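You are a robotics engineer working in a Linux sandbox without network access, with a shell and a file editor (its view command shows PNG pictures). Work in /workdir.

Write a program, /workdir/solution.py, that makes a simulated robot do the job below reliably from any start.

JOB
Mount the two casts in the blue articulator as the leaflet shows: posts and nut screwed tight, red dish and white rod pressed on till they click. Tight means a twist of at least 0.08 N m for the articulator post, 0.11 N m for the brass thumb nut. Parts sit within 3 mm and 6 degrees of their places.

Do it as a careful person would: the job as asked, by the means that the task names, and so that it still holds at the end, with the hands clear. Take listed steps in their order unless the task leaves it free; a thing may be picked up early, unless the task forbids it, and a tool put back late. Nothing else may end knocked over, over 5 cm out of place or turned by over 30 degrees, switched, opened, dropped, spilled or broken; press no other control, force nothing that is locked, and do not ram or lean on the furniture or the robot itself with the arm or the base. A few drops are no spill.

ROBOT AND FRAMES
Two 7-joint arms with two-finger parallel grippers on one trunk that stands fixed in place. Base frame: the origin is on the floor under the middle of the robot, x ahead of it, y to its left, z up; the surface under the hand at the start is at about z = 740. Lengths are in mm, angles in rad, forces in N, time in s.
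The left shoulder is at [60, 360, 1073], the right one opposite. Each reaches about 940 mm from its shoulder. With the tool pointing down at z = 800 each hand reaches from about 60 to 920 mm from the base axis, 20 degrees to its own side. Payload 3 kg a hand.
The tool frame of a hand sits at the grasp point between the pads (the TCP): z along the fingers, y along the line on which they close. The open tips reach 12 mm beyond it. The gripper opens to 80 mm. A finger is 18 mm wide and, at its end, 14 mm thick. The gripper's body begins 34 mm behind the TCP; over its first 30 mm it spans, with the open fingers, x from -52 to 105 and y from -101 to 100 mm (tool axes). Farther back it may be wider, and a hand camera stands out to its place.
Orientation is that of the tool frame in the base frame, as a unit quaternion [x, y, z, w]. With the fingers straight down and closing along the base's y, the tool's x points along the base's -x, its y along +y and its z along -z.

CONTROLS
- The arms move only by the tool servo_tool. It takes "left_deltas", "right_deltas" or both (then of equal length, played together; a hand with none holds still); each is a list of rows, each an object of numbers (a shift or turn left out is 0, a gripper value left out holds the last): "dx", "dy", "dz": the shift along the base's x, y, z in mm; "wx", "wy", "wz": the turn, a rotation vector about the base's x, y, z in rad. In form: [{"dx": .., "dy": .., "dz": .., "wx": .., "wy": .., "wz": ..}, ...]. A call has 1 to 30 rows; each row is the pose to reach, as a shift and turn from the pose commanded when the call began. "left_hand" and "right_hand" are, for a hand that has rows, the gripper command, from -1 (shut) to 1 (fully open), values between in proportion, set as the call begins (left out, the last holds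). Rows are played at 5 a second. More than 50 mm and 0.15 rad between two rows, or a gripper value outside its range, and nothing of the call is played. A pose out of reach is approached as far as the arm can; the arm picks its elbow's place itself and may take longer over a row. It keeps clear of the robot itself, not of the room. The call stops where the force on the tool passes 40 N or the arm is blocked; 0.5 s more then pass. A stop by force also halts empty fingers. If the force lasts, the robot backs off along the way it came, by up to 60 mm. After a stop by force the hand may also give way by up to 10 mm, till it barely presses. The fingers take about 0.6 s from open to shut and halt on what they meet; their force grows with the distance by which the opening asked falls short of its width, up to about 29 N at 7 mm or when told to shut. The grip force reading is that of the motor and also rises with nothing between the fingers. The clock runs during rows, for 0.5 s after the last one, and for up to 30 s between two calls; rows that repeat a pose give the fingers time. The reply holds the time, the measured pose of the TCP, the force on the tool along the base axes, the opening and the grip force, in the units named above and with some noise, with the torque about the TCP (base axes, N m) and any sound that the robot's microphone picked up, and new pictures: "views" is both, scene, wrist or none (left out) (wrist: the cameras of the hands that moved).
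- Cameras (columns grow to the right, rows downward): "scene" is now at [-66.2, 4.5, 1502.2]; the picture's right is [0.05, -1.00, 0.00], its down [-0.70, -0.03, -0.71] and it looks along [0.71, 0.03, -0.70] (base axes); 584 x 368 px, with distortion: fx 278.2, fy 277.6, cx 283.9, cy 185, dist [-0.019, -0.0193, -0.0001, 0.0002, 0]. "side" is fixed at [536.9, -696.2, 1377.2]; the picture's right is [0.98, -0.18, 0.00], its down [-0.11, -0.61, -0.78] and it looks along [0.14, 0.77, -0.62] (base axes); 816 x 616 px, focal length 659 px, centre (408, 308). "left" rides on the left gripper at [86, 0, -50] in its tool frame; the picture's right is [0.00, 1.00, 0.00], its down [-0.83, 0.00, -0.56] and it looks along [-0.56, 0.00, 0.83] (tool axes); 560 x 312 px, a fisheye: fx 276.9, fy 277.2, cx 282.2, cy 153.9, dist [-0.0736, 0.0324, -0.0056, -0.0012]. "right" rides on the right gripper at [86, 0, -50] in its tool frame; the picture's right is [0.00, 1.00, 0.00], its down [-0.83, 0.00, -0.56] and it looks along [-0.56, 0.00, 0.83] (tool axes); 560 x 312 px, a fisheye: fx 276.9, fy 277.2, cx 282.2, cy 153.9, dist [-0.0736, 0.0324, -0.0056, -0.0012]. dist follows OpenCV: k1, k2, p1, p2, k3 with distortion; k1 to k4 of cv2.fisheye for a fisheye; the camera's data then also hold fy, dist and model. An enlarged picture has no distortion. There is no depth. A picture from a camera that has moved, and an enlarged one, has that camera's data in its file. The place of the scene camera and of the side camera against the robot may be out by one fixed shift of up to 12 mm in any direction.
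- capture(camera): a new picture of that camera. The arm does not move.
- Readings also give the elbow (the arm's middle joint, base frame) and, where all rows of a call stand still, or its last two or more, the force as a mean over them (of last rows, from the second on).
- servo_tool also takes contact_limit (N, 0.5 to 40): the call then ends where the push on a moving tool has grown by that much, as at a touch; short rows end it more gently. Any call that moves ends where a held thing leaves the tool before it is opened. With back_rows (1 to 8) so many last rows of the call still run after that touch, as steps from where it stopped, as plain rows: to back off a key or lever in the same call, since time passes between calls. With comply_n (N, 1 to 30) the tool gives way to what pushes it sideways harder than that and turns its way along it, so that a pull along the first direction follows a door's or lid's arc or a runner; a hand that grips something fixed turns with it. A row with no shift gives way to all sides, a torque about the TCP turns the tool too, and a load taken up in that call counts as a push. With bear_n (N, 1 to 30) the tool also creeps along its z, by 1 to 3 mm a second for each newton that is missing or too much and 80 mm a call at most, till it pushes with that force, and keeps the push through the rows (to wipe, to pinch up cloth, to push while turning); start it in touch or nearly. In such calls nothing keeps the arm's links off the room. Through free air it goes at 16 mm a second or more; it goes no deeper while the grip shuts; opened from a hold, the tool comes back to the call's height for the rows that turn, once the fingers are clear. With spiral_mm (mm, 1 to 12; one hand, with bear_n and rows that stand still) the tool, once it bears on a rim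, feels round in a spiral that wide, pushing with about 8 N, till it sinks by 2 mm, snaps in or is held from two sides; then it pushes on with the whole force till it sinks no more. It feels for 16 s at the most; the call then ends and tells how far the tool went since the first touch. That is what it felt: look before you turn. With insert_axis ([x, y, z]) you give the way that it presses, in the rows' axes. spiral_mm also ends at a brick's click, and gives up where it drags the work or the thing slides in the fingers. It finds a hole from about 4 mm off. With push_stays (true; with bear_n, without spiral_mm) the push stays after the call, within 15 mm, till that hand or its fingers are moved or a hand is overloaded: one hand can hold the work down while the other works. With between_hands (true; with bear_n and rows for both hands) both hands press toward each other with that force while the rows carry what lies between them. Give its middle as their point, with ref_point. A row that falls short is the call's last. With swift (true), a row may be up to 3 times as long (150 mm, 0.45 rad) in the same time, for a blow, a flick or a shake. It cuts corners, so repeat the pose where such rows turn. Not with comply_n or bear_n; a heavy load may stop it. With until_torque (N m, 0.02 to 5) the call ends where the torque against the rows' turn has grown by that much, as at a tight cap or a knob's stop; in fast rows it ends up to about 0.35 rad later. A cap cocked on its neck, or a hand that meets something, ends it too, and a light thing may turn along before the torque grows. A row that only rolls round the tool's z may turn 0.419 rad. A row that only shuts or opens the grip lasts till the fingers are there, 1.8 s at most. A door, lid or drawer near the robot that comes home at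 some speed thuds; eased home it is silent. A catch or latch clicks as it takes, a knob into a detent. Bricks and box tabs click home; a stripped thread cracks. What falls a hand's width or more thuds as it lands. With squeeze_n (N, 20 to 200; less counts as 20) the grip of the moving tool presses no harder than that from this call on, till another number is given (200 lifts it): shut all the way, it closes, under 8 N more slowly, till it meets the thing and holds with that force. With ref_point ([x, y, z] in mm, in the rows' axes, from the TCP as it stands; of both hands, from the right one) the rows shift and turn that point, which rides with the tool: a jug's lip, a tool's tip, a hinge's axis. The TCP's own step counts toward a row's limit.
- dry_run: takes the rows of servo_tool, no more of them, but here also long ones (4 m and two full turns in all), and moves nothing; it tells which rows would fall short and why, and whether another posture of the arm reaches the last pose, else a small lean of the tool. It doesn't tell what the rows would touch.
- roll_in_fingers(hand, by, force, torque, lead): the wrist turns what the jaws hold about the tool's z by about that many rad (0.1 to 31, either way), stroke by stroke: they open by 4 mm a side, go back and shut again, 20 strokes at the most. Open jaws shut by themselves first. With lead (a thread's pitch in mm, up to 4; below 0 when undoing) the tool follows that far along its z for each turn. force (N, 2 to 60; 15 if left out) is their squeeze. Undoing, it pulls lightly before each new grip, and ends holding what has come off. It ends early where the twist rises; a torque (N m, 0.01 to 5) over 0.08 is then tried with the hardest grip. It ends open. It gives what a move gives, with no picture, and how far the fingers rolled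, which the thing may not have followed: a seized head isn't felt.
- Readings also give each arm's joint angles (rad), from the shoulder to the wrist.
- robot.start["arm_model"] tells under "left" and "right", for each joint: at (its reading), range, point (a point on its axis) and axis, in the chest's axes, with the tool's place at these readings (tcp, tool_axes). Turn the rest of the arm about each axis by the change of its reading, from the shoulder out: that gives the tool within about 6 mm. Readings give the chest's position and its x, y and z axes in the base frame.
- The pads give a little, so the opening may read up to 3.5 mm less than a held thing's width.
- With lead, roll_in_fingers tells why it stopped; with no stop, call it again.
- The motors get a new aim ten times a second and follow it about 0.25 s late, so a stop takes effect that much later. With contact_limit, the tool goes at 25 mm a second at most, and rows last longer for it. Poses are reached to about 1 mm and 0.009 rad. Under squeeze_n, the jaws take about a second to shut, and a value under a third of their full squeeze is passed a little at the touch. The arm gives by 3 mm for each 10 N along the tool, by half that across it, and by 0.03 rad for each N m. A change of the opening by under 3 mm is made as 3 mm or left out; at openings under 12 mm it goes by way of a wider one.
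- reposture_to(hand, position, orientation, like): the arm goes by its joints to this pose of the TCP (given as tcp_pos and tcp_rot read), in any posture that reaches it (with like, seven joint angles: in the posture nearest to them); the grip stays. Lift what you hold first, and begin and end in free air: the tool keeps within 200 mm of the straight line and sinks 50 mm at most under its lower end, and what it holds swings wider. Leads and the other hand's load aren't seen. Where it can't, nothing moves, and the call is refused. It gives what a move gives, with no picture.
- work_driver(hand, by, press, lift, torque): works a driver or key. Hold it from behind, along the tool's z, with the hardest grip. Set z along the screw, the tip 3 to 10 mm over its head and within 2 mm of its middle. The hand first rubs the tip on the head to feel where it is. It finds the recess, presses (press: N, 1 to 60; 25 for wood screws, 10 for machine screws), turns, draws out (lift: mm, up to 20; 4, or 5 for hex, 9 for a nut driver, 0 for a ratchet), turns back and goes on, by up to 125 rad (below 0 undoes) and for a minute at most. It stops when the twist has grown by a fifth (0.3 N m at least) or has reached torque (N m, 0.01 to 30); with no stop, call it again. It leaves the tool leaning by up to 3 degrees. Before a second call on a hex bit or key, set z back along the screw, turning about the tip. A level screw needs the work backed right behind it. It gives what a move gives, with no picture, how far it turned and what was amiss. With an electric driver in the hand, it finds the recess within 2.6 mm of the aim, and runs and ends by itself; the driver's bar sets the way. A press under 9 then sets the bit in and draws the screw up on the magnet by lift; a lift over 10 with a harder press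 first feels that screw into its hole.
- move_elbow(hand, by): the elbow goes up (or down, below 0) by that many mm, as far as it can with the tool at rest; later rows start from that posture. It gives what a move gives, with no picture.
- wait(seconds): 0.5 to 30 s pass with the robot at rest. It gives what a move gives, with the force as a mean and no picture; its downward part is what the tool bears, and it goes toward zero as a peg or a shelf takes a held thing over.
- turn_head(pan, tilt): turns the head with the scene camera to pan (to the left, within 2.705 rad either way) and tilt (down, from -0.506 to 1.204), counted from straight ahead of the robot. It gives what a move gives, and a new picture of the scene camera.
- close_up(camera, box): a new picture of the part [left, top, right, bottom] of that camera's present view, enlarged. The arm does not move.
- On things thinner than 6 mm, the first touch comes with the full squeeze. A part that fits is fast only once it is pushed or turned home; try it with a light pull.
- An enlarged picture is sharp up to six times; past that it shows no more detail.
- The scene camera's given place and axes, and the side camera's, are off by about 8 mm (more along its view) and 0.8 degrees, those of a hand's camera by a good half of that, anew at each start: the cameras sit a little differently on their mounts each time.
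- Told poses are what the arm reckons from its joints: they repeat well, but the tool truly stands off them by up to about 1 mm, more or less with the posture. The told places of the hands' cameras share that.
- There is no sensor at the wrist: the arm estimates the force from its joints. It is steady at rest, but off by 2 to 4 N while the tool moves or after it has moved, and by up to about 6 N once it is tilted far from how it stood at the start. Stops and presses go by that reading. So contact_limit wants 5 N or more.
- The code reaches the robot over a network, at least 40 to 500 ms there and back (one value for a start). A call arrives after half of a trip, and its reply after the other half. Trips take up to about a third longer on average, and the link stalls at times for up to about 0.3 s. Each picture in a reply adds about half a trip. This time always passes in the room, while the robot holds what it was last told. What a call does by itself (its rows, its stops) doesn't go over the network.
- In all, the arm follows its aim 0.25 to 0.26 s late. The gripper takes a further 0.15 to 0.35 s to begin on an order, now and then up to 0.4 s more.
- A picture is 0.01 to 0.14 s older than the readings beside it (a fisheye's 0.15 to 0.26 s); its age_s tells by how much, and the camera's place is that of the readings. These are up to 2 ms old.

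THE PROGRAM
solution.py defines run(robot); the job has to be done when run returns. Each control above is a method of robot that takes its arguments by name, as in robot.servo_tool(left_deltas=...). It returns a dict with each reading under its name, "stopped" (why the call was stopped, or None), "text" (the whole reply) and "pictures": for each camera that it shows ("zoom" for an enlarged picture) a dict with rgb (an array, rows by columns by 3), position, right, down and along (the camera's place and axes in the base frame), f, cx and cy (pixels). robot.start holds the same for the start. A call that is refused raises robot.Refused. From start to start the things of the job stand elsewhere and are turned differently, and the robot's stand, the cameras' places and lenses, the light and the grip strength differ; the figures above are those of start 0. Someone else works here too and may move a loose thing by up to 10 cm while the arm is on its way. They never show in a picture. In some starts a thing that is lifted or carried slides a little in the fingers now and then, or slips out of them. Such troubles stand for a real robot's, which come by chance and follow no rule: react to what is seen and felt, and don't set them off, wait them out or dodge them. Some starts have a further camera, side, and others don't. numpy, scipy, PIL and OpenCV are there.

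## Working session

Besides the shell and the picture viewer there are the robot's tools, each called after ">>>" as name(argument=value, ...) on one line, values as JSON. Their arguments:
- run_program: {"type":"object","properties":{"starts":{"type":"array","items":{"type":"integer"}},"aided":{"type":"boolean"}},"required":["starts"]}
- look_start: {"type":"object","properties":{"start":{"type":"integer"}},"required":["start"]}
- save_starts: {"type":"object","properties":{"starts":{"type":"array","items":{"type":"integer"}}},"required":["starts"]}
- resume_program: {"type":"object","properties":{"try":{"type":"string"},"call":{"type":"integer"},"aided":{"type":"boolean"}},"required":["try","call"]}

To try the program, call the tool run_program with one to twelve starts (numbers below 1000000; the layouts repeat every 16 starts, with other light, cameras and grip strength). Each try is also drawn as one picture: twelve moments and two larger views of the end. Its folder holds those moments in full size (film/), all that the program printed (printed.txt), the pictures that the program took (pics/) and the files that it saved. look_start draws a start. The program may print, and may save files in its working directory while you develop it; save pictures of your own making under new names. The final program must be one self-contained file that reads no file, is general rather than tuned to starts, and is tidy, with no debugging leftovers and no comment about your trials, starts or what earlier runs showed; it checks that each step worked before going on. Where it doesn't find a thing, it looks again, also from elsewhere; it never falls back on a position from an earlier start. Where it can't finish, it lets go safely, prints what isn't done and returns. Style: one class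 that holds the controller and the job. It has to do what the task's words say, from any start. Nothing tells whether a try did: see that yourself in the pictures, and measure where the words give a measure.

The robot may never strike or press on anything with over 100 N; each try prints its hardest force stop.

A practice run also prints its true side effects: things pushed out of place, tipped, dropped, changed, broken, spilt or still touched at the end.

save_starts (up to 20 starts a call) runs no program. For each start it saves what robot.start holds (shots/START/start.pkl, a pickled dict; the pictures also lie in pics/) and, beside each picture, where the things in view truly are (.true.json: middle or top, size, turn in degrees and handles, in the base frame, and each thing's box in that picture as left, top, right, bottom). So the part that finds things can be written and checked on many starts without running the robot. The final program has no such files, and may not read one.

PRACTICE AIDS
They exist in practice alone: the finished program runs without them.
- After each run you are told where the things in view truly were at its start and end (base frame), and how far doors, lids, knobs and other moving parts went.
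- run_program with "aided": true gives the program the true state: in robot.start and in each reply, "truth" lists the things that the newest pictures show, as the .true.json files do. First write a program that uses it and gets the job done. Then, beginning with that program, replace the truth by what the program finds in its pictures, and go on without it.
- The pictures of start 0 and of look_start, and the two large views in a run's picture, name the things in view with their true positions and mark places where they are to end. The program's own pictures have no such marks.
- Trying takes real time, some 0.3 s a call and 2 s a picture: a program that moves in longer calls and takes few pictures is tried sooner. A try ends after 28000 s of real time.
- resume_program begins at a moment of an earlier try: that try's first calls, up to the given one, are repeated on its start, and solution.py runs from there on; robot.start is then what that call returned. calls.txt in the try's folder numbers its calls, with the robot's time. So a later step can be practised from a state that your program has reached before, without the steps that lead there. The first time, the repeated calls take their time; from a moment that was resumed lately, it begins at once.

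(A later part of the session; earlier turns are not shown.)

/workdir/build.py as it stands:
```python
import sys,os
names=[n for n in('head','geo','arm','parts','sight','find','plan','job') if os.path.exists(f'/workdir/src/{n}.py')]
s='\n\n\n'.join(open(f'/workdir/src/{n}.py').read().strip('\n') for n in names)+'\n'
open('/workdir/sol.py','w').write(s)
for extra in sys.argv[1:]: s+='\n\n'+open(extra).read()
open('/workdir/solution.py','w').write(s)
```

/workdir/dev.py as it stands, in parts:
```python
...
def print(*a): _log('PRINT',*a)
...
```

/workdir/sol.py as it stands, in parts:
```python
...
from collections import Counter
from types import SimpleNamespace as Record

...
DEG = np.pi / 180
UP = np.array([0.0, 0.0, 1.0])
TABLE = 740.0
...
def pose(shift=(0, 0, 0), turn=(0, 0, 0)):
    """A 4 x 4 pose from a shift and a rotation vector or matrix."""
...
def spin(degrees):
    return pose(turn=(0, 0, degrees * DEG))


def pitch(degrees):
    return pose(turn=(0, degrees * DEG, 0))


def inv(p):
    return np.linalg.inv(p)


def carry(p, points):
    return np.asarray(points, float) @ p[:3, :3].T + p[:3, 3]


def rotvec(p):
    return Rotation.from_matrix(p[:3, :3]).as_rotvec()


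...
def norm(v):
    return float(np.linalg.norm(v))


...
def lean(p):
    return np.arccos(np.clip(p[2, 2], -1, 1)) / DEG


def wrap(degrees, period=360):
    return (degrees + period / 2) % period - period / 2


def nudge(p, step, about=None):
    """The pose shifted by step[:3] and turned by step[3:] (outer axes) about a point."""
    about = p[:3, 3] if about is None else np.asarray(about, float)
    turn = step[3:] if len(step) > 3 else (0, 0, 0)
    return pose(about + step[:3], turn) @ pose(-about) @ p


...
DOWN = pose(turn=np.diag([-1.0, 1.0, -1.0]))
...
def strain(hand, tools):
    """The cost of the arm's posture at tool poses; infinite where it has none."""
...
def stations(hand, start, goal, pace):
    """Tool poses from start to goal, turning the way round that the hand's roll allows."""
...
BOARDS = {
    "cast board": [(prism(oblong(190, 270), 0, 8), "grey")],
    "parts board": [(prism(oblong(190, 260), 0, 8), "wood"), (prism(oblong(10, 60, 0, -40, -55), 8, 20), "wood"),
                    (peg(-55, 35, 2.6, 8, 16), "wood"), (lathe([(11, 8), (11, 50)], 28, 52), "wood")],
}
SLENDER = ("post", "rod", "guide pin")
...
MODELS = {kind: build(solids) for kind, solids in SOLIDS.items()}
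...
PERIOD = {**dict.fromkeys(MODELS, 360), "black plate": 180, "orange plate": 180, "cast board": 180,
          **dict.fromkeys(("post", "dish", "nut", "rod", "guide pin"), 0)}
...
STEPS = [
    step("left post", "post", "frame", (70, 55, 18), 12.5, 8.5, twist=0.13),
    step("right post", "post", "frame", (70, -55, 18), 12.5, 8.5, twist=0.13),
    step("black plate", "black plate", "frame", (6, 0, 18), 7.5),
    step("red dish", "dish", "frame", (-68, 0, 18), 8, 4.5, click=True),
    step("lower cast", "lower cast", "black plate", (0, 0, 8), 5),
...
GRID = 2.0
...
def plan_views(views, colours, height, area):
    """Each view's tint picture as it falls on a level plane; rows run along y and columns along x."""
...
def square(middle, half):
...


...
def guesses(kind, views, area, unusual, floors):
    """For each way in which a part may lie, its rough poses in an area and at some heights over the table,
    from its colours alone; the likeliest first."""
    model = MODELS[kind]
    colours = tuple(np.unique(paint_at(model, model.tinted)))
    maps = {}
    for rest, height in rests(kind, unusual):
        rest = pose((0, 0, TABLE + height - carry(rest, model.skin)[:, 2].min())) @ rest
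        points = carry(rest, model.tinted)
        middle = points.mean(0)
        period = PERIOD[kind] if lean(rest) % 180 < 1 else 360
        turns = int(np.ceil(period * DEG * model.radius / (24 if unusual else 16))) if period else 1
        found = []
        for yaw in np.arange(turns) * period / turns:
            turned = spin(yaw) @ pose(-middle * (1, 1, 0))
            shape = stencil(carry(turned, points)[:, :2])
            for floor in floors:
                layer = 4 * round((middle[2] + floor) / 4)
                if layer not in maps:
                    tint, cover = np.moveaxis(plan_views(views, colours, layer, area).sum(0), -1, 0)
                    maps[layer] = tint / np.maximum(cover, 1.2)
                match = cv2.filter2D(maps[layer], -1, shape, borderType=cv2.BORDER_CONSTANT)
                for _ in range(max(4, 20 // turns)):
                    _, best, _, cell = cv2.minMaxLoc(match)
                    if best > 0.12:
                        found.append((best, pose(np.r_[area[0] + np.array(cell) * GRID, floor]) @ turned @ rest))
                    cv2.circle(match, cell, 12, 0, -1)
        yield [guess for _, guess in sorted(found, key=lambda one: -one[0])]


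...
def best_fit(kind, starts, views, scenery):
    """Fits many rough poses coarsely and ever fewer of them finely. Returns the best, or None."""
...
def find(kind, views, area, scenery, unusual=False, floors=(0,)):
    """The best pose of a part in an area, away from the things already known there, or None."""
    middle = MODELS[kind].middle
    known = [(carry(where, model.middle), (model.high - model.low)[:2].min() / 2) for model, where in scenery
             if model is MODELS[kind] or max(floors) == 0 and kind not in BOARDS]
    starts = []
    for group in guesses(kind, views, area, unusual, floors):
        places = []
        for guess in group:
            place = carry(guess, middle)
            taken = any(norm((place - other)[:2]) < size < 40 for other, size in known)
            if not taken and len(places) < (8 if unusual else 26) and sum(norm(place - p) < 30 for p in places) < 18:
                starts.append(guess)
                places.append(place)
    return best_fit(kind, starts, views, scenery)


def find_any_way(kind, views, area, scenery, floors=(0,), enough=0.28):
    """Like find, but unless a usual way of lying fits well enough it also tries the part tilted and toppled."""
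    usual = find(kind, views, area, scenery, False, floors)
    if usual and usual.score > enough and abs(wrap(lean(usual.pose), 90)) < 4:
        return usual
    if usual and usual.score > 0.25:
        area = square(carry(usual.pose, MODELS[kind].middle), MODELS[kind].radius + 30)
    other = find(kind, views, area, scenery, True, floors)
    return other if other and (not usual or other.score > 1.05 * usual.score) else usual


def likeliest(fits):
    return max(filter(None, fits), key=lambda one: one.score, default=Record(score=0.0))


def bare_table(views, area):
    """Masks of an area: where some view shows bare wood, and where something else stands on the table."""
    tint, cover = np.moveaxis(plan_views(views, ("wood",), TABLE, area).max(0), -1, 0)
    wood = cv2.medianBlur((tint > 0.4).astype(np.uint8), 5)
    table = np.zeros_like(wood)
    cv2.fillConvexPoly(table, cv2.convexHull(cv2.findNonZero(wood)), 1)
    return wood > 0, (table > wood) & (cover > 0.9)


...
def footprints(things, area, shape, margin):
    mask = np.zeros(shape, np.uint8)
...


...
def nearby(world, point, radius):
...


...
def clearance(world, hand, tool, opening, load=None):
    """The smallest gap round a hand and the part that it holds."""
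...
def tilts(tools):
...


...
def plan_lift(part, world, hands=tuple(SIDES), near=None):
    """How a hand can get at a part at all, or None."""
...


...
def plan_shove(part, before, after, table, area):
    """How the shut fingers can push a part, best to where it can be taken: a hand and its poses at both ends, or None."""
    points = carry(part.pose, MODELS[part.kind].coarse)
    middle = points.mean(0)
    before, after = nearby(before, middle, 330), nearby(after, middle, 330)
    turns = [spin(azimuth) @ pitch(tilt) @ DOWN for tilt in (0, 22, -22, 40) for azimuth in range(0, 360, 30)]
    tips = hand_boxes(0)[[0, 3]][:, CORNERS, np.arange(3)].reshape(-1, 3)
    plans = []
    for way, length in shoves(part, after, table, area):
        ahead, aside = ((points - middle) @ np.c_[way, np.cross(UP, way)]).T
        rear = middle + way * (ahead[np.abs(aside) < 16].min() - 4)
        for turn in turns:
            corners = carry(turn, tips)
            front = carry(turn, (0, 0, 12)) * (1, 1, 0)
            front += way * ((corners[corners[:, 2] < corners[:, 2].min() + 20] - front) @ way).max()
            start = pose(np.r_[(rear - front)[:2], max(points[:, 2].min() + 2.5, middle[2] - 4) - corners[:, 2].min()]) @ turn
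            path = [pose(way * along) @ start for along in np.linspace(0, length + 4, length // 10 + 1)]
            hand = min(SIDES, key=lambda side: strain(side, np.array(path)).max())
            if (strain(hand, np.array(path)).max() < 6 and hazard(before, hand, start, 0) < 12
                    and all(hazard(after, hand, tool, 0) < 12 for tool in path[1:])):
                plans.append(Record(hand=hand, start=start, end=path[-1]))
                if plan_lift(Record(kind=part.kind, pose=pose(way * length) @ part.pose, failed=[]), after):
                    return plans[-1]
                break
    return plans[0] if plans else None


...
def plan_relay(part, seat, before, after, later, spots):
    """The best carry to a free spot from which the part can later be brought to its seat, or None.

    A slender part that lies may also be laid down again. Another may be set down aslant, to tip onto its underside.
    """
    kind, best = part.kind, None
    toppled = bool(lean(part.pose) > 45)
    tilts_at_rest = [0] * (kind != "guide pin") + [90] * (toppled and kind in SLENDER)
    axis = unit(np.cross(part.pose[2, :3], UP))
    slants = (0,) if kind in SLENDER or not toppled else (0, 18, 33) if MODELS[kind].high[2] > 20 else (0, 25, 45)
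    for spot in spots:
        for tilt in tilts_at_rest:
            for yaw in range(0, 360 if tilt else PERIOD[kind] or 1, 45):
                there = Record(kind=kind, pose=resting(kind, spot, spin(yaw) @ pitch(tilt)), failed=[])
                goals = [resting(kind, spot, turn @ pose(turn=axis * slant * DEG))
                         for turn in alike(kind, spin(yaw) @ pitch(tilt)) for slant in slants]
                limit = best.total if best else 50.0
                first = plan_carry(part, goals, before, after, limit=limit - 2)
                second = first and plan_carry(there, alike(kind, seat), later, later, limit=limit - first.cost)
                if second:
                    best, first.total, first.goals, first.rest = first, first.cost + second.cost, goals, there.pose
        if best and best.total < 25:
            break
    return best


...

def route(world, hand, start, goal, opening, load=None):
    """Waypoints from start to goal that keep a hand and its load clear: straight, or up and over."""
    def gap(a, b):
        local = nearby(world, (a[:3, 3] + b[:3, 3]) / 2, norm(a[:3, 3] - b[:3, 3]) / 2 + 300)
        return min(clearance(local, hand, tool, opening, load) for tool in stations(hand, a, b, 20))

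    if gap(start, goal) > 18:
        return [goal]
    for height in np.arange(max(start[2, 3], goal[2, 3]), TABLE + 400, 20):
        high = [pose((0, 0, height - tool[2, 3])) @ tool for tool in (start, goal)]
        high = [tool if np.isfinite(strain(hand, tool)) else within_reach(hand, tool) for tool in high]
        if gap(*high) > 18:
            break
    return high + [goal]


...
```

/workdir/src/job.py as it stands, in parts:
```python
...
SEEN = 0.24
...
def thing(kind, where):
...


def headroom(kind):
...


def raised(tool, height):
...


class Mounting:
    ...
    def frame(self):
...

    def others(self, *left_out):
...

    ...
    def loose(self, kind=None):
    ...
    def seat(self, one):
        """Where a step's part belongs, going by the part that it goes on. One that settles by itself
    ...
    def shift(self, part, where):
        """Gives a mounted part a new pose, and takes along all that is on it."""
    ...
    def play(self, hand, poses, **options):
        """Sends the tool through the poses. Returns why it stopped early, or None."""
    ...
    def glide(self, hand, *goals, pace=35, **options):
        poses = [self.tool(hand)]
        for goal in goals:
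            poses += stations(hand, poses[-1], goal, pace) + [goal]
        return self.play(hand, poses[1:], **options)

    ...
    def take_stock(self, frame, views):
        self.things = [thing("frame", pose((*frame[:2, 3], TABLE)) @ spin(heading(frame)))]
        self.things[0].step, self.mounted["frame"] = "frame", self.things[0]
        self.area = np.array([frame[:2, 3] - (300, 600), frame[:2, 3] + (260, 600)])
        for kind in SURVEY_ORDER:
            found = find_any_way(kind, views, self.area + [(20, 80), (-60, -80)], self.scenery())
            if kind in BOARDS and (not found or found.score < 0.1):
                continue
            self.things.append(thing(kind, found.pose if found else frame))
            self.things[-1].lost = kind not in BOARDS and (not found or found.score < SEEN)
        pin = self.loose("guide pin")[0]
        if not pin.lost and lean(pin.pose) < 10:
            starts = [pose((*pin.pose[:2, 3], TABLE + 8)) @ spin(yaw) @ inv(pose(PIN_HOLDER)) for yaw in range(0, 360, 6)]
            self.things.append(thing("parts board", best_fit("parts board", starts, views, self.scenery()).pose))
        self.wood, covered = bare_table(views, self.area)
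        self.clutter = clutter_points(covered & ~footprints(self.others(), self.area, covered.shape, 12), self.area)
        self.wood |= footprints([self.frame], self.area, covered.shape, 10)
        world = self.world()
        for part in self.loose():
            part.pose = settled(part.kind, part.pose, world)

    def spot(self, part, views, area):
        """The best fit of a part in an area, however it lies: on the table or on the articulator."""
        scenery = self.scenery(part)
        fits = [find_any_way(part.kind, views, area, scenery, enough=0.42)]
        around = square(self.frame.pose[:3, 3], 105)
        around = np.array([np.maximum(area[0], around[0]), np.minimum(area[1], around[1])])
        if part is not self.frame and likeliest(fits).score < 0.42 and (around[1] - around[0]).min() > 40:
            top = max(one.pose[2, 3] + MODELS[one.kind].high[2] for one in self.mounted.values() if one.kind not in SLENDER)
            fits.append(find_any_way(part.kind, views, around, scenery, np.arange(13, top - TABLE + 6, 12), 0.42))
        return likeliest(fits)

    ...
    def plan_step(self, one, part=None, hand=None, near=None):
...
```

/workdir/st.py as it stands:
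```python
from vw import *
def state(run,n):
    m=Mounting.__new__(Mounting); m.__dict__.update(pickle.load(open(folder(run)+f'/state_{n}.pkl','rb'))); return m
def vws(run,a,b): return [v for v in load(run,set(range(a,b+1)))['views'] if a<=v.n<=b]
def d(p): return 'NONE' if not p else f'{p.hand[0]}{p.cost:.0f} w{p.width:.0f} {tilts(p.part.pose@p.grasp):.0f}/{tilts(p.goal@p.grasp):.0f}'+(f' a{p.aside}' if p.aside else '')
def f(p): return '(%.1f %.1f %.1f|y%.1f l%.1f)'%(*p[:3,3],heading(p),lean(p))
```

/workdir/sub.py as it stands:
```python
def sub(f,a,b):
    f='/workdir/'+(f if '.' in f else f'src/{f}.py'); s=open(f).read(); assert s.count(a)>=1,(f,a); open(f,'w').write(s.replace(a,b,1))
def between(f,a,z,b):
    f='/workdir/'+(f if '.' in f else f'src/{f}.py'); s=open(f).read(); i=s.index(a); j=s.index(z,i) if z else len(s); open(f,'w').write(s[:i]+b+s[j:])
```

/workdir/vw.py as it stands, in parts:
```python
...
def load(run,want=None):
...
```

```bash
cd /workdir && cat > e8.py <<'E'
from sub import *
J='job'
between('find','            for floor in floors:\n','        yield [guess','''            matches = np.array([cv2.filter2D(tint_map(4 * round((middle[2] + floor) / 4)), -1, shape, borderType=cv2.BORDER_CONSTANT)
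                                for floor in floors])
            match = matches.max(0)
            for _ in range(max(4, 20 // turns)):
                _, best, _, cell = cv2.minMaxLoc(match)
                if best > 0.12:
                    floor = floors[matches[:, cell[1], cell[0]].argmax()]
                    found.append((best, pose(np.r_[area[0] + np.array(cell) * GRID, floor]) @ turned @ rest))
                cv2.circle(match, cell, 12, 0, -1)
''')
sub('find','''    maps = {}
    for rest, height''','''
    @cache
    def tint_map(height):
        tint, cover = np.moveaxis(plan_views(views, colours, height, area).sum(0), -1, 0)
        return tint / np.maximum(cover, 1.2)

    for rest, height''')
sub('head','from types','from functools import cache\nfrom types')
sub('find','if model is MODELS[kind] or max(floors) == 0 and','if model is MODELS[kind] or min(floors) == 0 and')
between('find','def find_any_way','def likeliest','''def find_any_way(kind, views, area, scenery, floors=(0,), enough=0.28):
    """Like find, but unless a usual way of lying fits well enough it also tries the part tilted and toppled."""
    middle = MODELS[kind].middle
    usual = likeliest([find(kind, views, area, scenery, False, floors)])
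    if usual.score > enough and abs(wrap(lean(usual.pose), 90)) < 4 or kind == "frame" or kind in BOARDS:
        return usual
    if usual.score > 0.25:
        area = square(carry(usual.pose, middle), MODELS[kind].radius + 30)
    other = likeliest([find(kind, views, area, scenery, True, floors)])
    best = other if other.score > 1.05 * usual.score else usual
    for _ in range(2):
        if 0.05 < best.score < 0.42:
            turns = [best.pose[:3, 2] * yaw * DEG for yaw in range(0, PERIOD[kind], 15)]
            turns += [spin(way)[:3, 0] * tilt * DEG for way in range(0, 360, 60) for tilt in (18, 40)]
            starts = [nudge(best.pose, np.r_[0, 0, 0, turn], carry(best.pose, middle)) for turn in turns]
            other = best_fit(kind, starts, views, scenery)
            if other.score < 1.05 * best.score:
                break
            best = other
    return best


''')
sub('find','default=Record(score=0.0))','default=Record(score=0.0, pose=np.eye(4)))')
sub(J,'''            if kind in BOARDS and (not found or found.score < 0.1):
                continue
            self.things.append(thing(kind, found.pose if found else frame))
            self.things[-1].lost = kind not in BOARDS and (not found or found.score < SEEN)''','''            if kind not in BOARDS or found.score > 0.1:
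                self.things.append(thing(kind, found.pose if found.score else frame))
                self.things[-1].lost = kind not in BOARDS and found.score < SEEN''')
sub(J,'fits = [find_any_way(part.kind, views, area, scenery, enough=0.42)]','fits = [find_any_way(part.kind, views, area, scenery, (0, 8), 0.42)]')
sub(J,'np.arange(13, top - TABLE + 6, 12)','np.arange(14, top - TABLE + 6, 8)')
# ---- shoves and the pin laid down
sub('plan','turns = [spin(azimuth) @ pitch(tilt) @ DOWN for tilt in (0, 22, -22, 40) for azimuth in range(0, 360, 30)]','''turns = [spin(azimuth) @ pitch(-tilt) @ DOWN @ spin(roll) for tilt in (0, 15, 28, 42) for roll in range(0, 360, 30)
             for azimuth in range(-90, 91 if tilt else -89, 30)]''')
sub('plan','[90] * (toppled and kind in SLENDER)','[90] * (toppled and kind in SLENDER or kind == "guide pin")')
# ---- low route
sub('plan','def route(','''def low_route(world, hand, start, goal, load):
    """Waypoints that carry a load as low as they can, rather round things than over them; None if there are none."""
    direct = np.array([start] + stations(hand, start, goal, 20))
    share = np.linspace(0, 1, len(direct))
    way = (goal - start)[:3, 3] * (1, 1, 0)
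    span = max(norm(way), 100 * norm(rotvec(goal @ inv(start))))
    world = nearby(world, start[:3, 3] + way / 2, norm(way) / 2 + 380)
    ends = [clearance(world, hand, tool, load.width, load) for tool in (start, goal)]
    margins = np.clip(np.minimum(ends[0] + 0.25 * span * share, ends[1] + 0.25 * span * (1 - share)) - 1, 8, 15)
    best = (np.inf, None)
    for bulge in (0, 0.15, -0.15, 0.3, -0.3, 0.45, -0.45):
        path = direct.copy()
        path[:, :3, 3] += np.outer(np.sin(np.pi * share), np.cross(UP, way) * bulge)
        path[1:-1, 2, 3] = direct[:, 2, 3].min()
        for tool, margin in zip(path, margins):
            while tool[2, 3] < TABLE + 400 and clearance(world, hand, tool, load.width, load) < margin:
                tool[2, 3] += 8
        heights = path[:, 2, 3].copy()
        heights[1:-1] = ndimage.maximum_filter1d(heights, 3)[1:-1]
        path[:, 2, 3] = np.minimum(np.maximum.accumulate(heights), np.maximum.accumulate(heights[::-1])[::-1])
        toward_edge = np.maximum(direct[:, 0, 3].min() - path[:, 0, 3], 0)
        cost = path[:, 2, 3].mean() + 0.12 * norm(way) * abs(bulge) + 1.5 * toward_edge.mean() + strain(hand, path).max()
        best = min(best, (cost, list(path) + [goal]), key=lambda one: one[0])
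    return best[1]


def route(''')
sub('plan','''    if gap(start, goal) > 18:
''','''    low = load and low_route(world, hand, start, goal, load)
    if low:
        return low
    if gap(start, goal) > 18:
''')
sub(J,'''            poses += stations(hand, poses[-1], goal, pace) + [goal]
        return self.play(hand, poses[1:], **options)''','''            leg = stations(hand, poses[-1], goal, pace)
            poses += leg[:-1] + [goal] * (2 if len(leg) > 2 else 1)
        return self.play(hand, poses[1:] + poses[-1:] * (len(leg) <= 2), **options)''')
E
python e8.py; python build.py dev.py; cat > t25.py <<'E'
from st import *
m=state('17:10',261); V=vws('17:10',262,270); p=m.loose('upper cast')[0]
t=time.time(); r=m.spot(p,V,square(np.array([820,165.]),210)); print(r.score,f(r.pose),time.time()-t)
m=state('17:5',457); p=m.loose('rod')[0]; pin=m.loose('guide pin')[0]
table = ndimage.binary_erosion(ndimage.binary_fill_holes(m.wood | footprints(m.others(), m.area, m.wood.shape, 14)),iterations=8)
for out in ((),(pin,)):
    t=time.time(); s=plan_shove(p,m.world(*out),m.world(p,*out),table,m.area); print(d(plan_lift(p,m.world(*out))),s and ((s.end-s.start)[:2,3].round(),tilts(s.start)),time.time()-t)
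m=state('17:5',47); m.at_work=set(); m.shift(m.frame,m.frame.pose@pose((-80,0,0)))
for one in STEPS:
    plan=m.plan_step(one)
    if not plan: print(one.name,'none'); continue
    p=plan.part; load=Record(kind=p.kind,held=inv(plan.grasp),width=plan.width); a=raised(p.pose@plan.grasp,headroom(p.kind)); b=raised(plan.goal@plan.grasp,one.depth+30)
    t=time.time(); R=np.array(route(m.world(p),plan.hand,a,b,plan.width,load)); dt=time.time()-t
    print(one.name,d(plan),round(a[2,3]),'z',R[:,2,3].round().astype(int).tolist(),'x',R[:,0,3].min().round(),R[:,0,3].max().round(),'%.1fs'%dt)
    p.pose=m.seat(one); p.step=one.name; m.mounted[one.name]=p
E
python t25.py
```

```text
0.2831171061721521 (753.4 180.6 796.1|y-68.2 l167.5) 26.685654878616333
NONE None 9.504498720169067
NONE (array([-23.,  -8.]), np.float64(42.0)) 12.029168367385864
left post r4 w21 10/10 858 z [858, 874, 874, 874, 874, 874, 874, 874, 874, 878, 878, 878] x 700.0 741.0 0.1s
right post r2 w21 0/0 858 z [858, 858, 858, 858, 866, 878, 878, 878] x 741.0 762.0 0.1s
black plate l4 w52 0/0 794 z [794, 794, 842, 850, 850, 850, 850, 850, 810, 810] x 653.0 677.0 0.4s
red dish l3 w32 0/0 796 z [796, 796, 796, 796, 796, 796, 796, 796, 796, 796, 812, 812, 812] x 603.0 751.0 0.4s
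lower cast l1 w57 0/0 802 z [802, 802, 802, 802, 802, 802, 842, 850, 858, 858, 858, 858, 823, 823] x 653.0 674.0 0.3s
bite record l5 w17 0/0 794 z [794, 794, 794, 794, 794, 794, 794, 794, 794, 794, 794, 826, 842, 842, 842, 842, 854, 854, 854] x 660.0 676.0 0.6s
upper cast l5 w48 9/10 820 z [820, 844, 844, 844, 844, 844, 844, 844, 860, 860, 860, 860, 860, 876, 876, 876, 876, 887, 887, 887] x 675.0 795.0 0.6s
orange plate l2 w52 0/0 797 z [797, 797, 797, 797, 797, 797, 797, 837, 845, 885, 893, 893, 902, 902, 902] x 671.0 751.0 0.7s
bow r9 w39 0/0 a-7 807 z [871, 927, 935, 935, 935, 935, 935, 935, 935, 935, 935, 935, 930, 930, 930, 930, 930, 930] x 703.0 733.0 1.7s
nut l3 w27 14/0 793 z [793, 793, 873, 873, 873, 873, 873, 897, 905, 913, 921, 931, 931, 931] x 595.0 679.0 1.9s
white rod none
guide pin r1 w16 1/0 936 z [936, 936, 936, 936, 936, 936, 936, 936, 936, 936, 1024, 1032, 1046, 1046, 1046] x 603.0 728.0 0.3s
```

```bash
cd /workdir && wc -l src/*.py && ls
```

```text
   104 src/arm.py
   226 src/find.py
   226 src/geo.py
    20 src/head.py
   804 src/job.py
   174 src/parts.py
   427 src/plan.py
   213 src/sight.py
  2194 total
E11.pkl
E6.pkl
Es.pkl
Es2.pkl
build.py
cal.pkl
col.pkl
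data.py
dev.py
devlib.py
drops.txt
e1.py
e2.py
e3.py
e4.py
e5.py
e6.py
e7.py
e8.py
exp.py
explib.py
found.pkl
geo.py
lg.sh
m.png
measure.py
mont.py
pics
runs
shots
showshots.py
sm.sh
sol.py
solution.py
src
src_v1
st.py
start0
sub.py
t1.py
t10.py
t11.py
t12.py
t13.py
t14.py
t15.py
t16.py
t17.py
t18.py
t19.py
t2.py
t20.py
t21.py
t22.py
t23.py
t24.py
t25.py
t3.py
t4.py
t5.py
t6.py
t7.py
t8.py
t9.py
t_lay.py
top.py
vw.py
worlds.pkl
```

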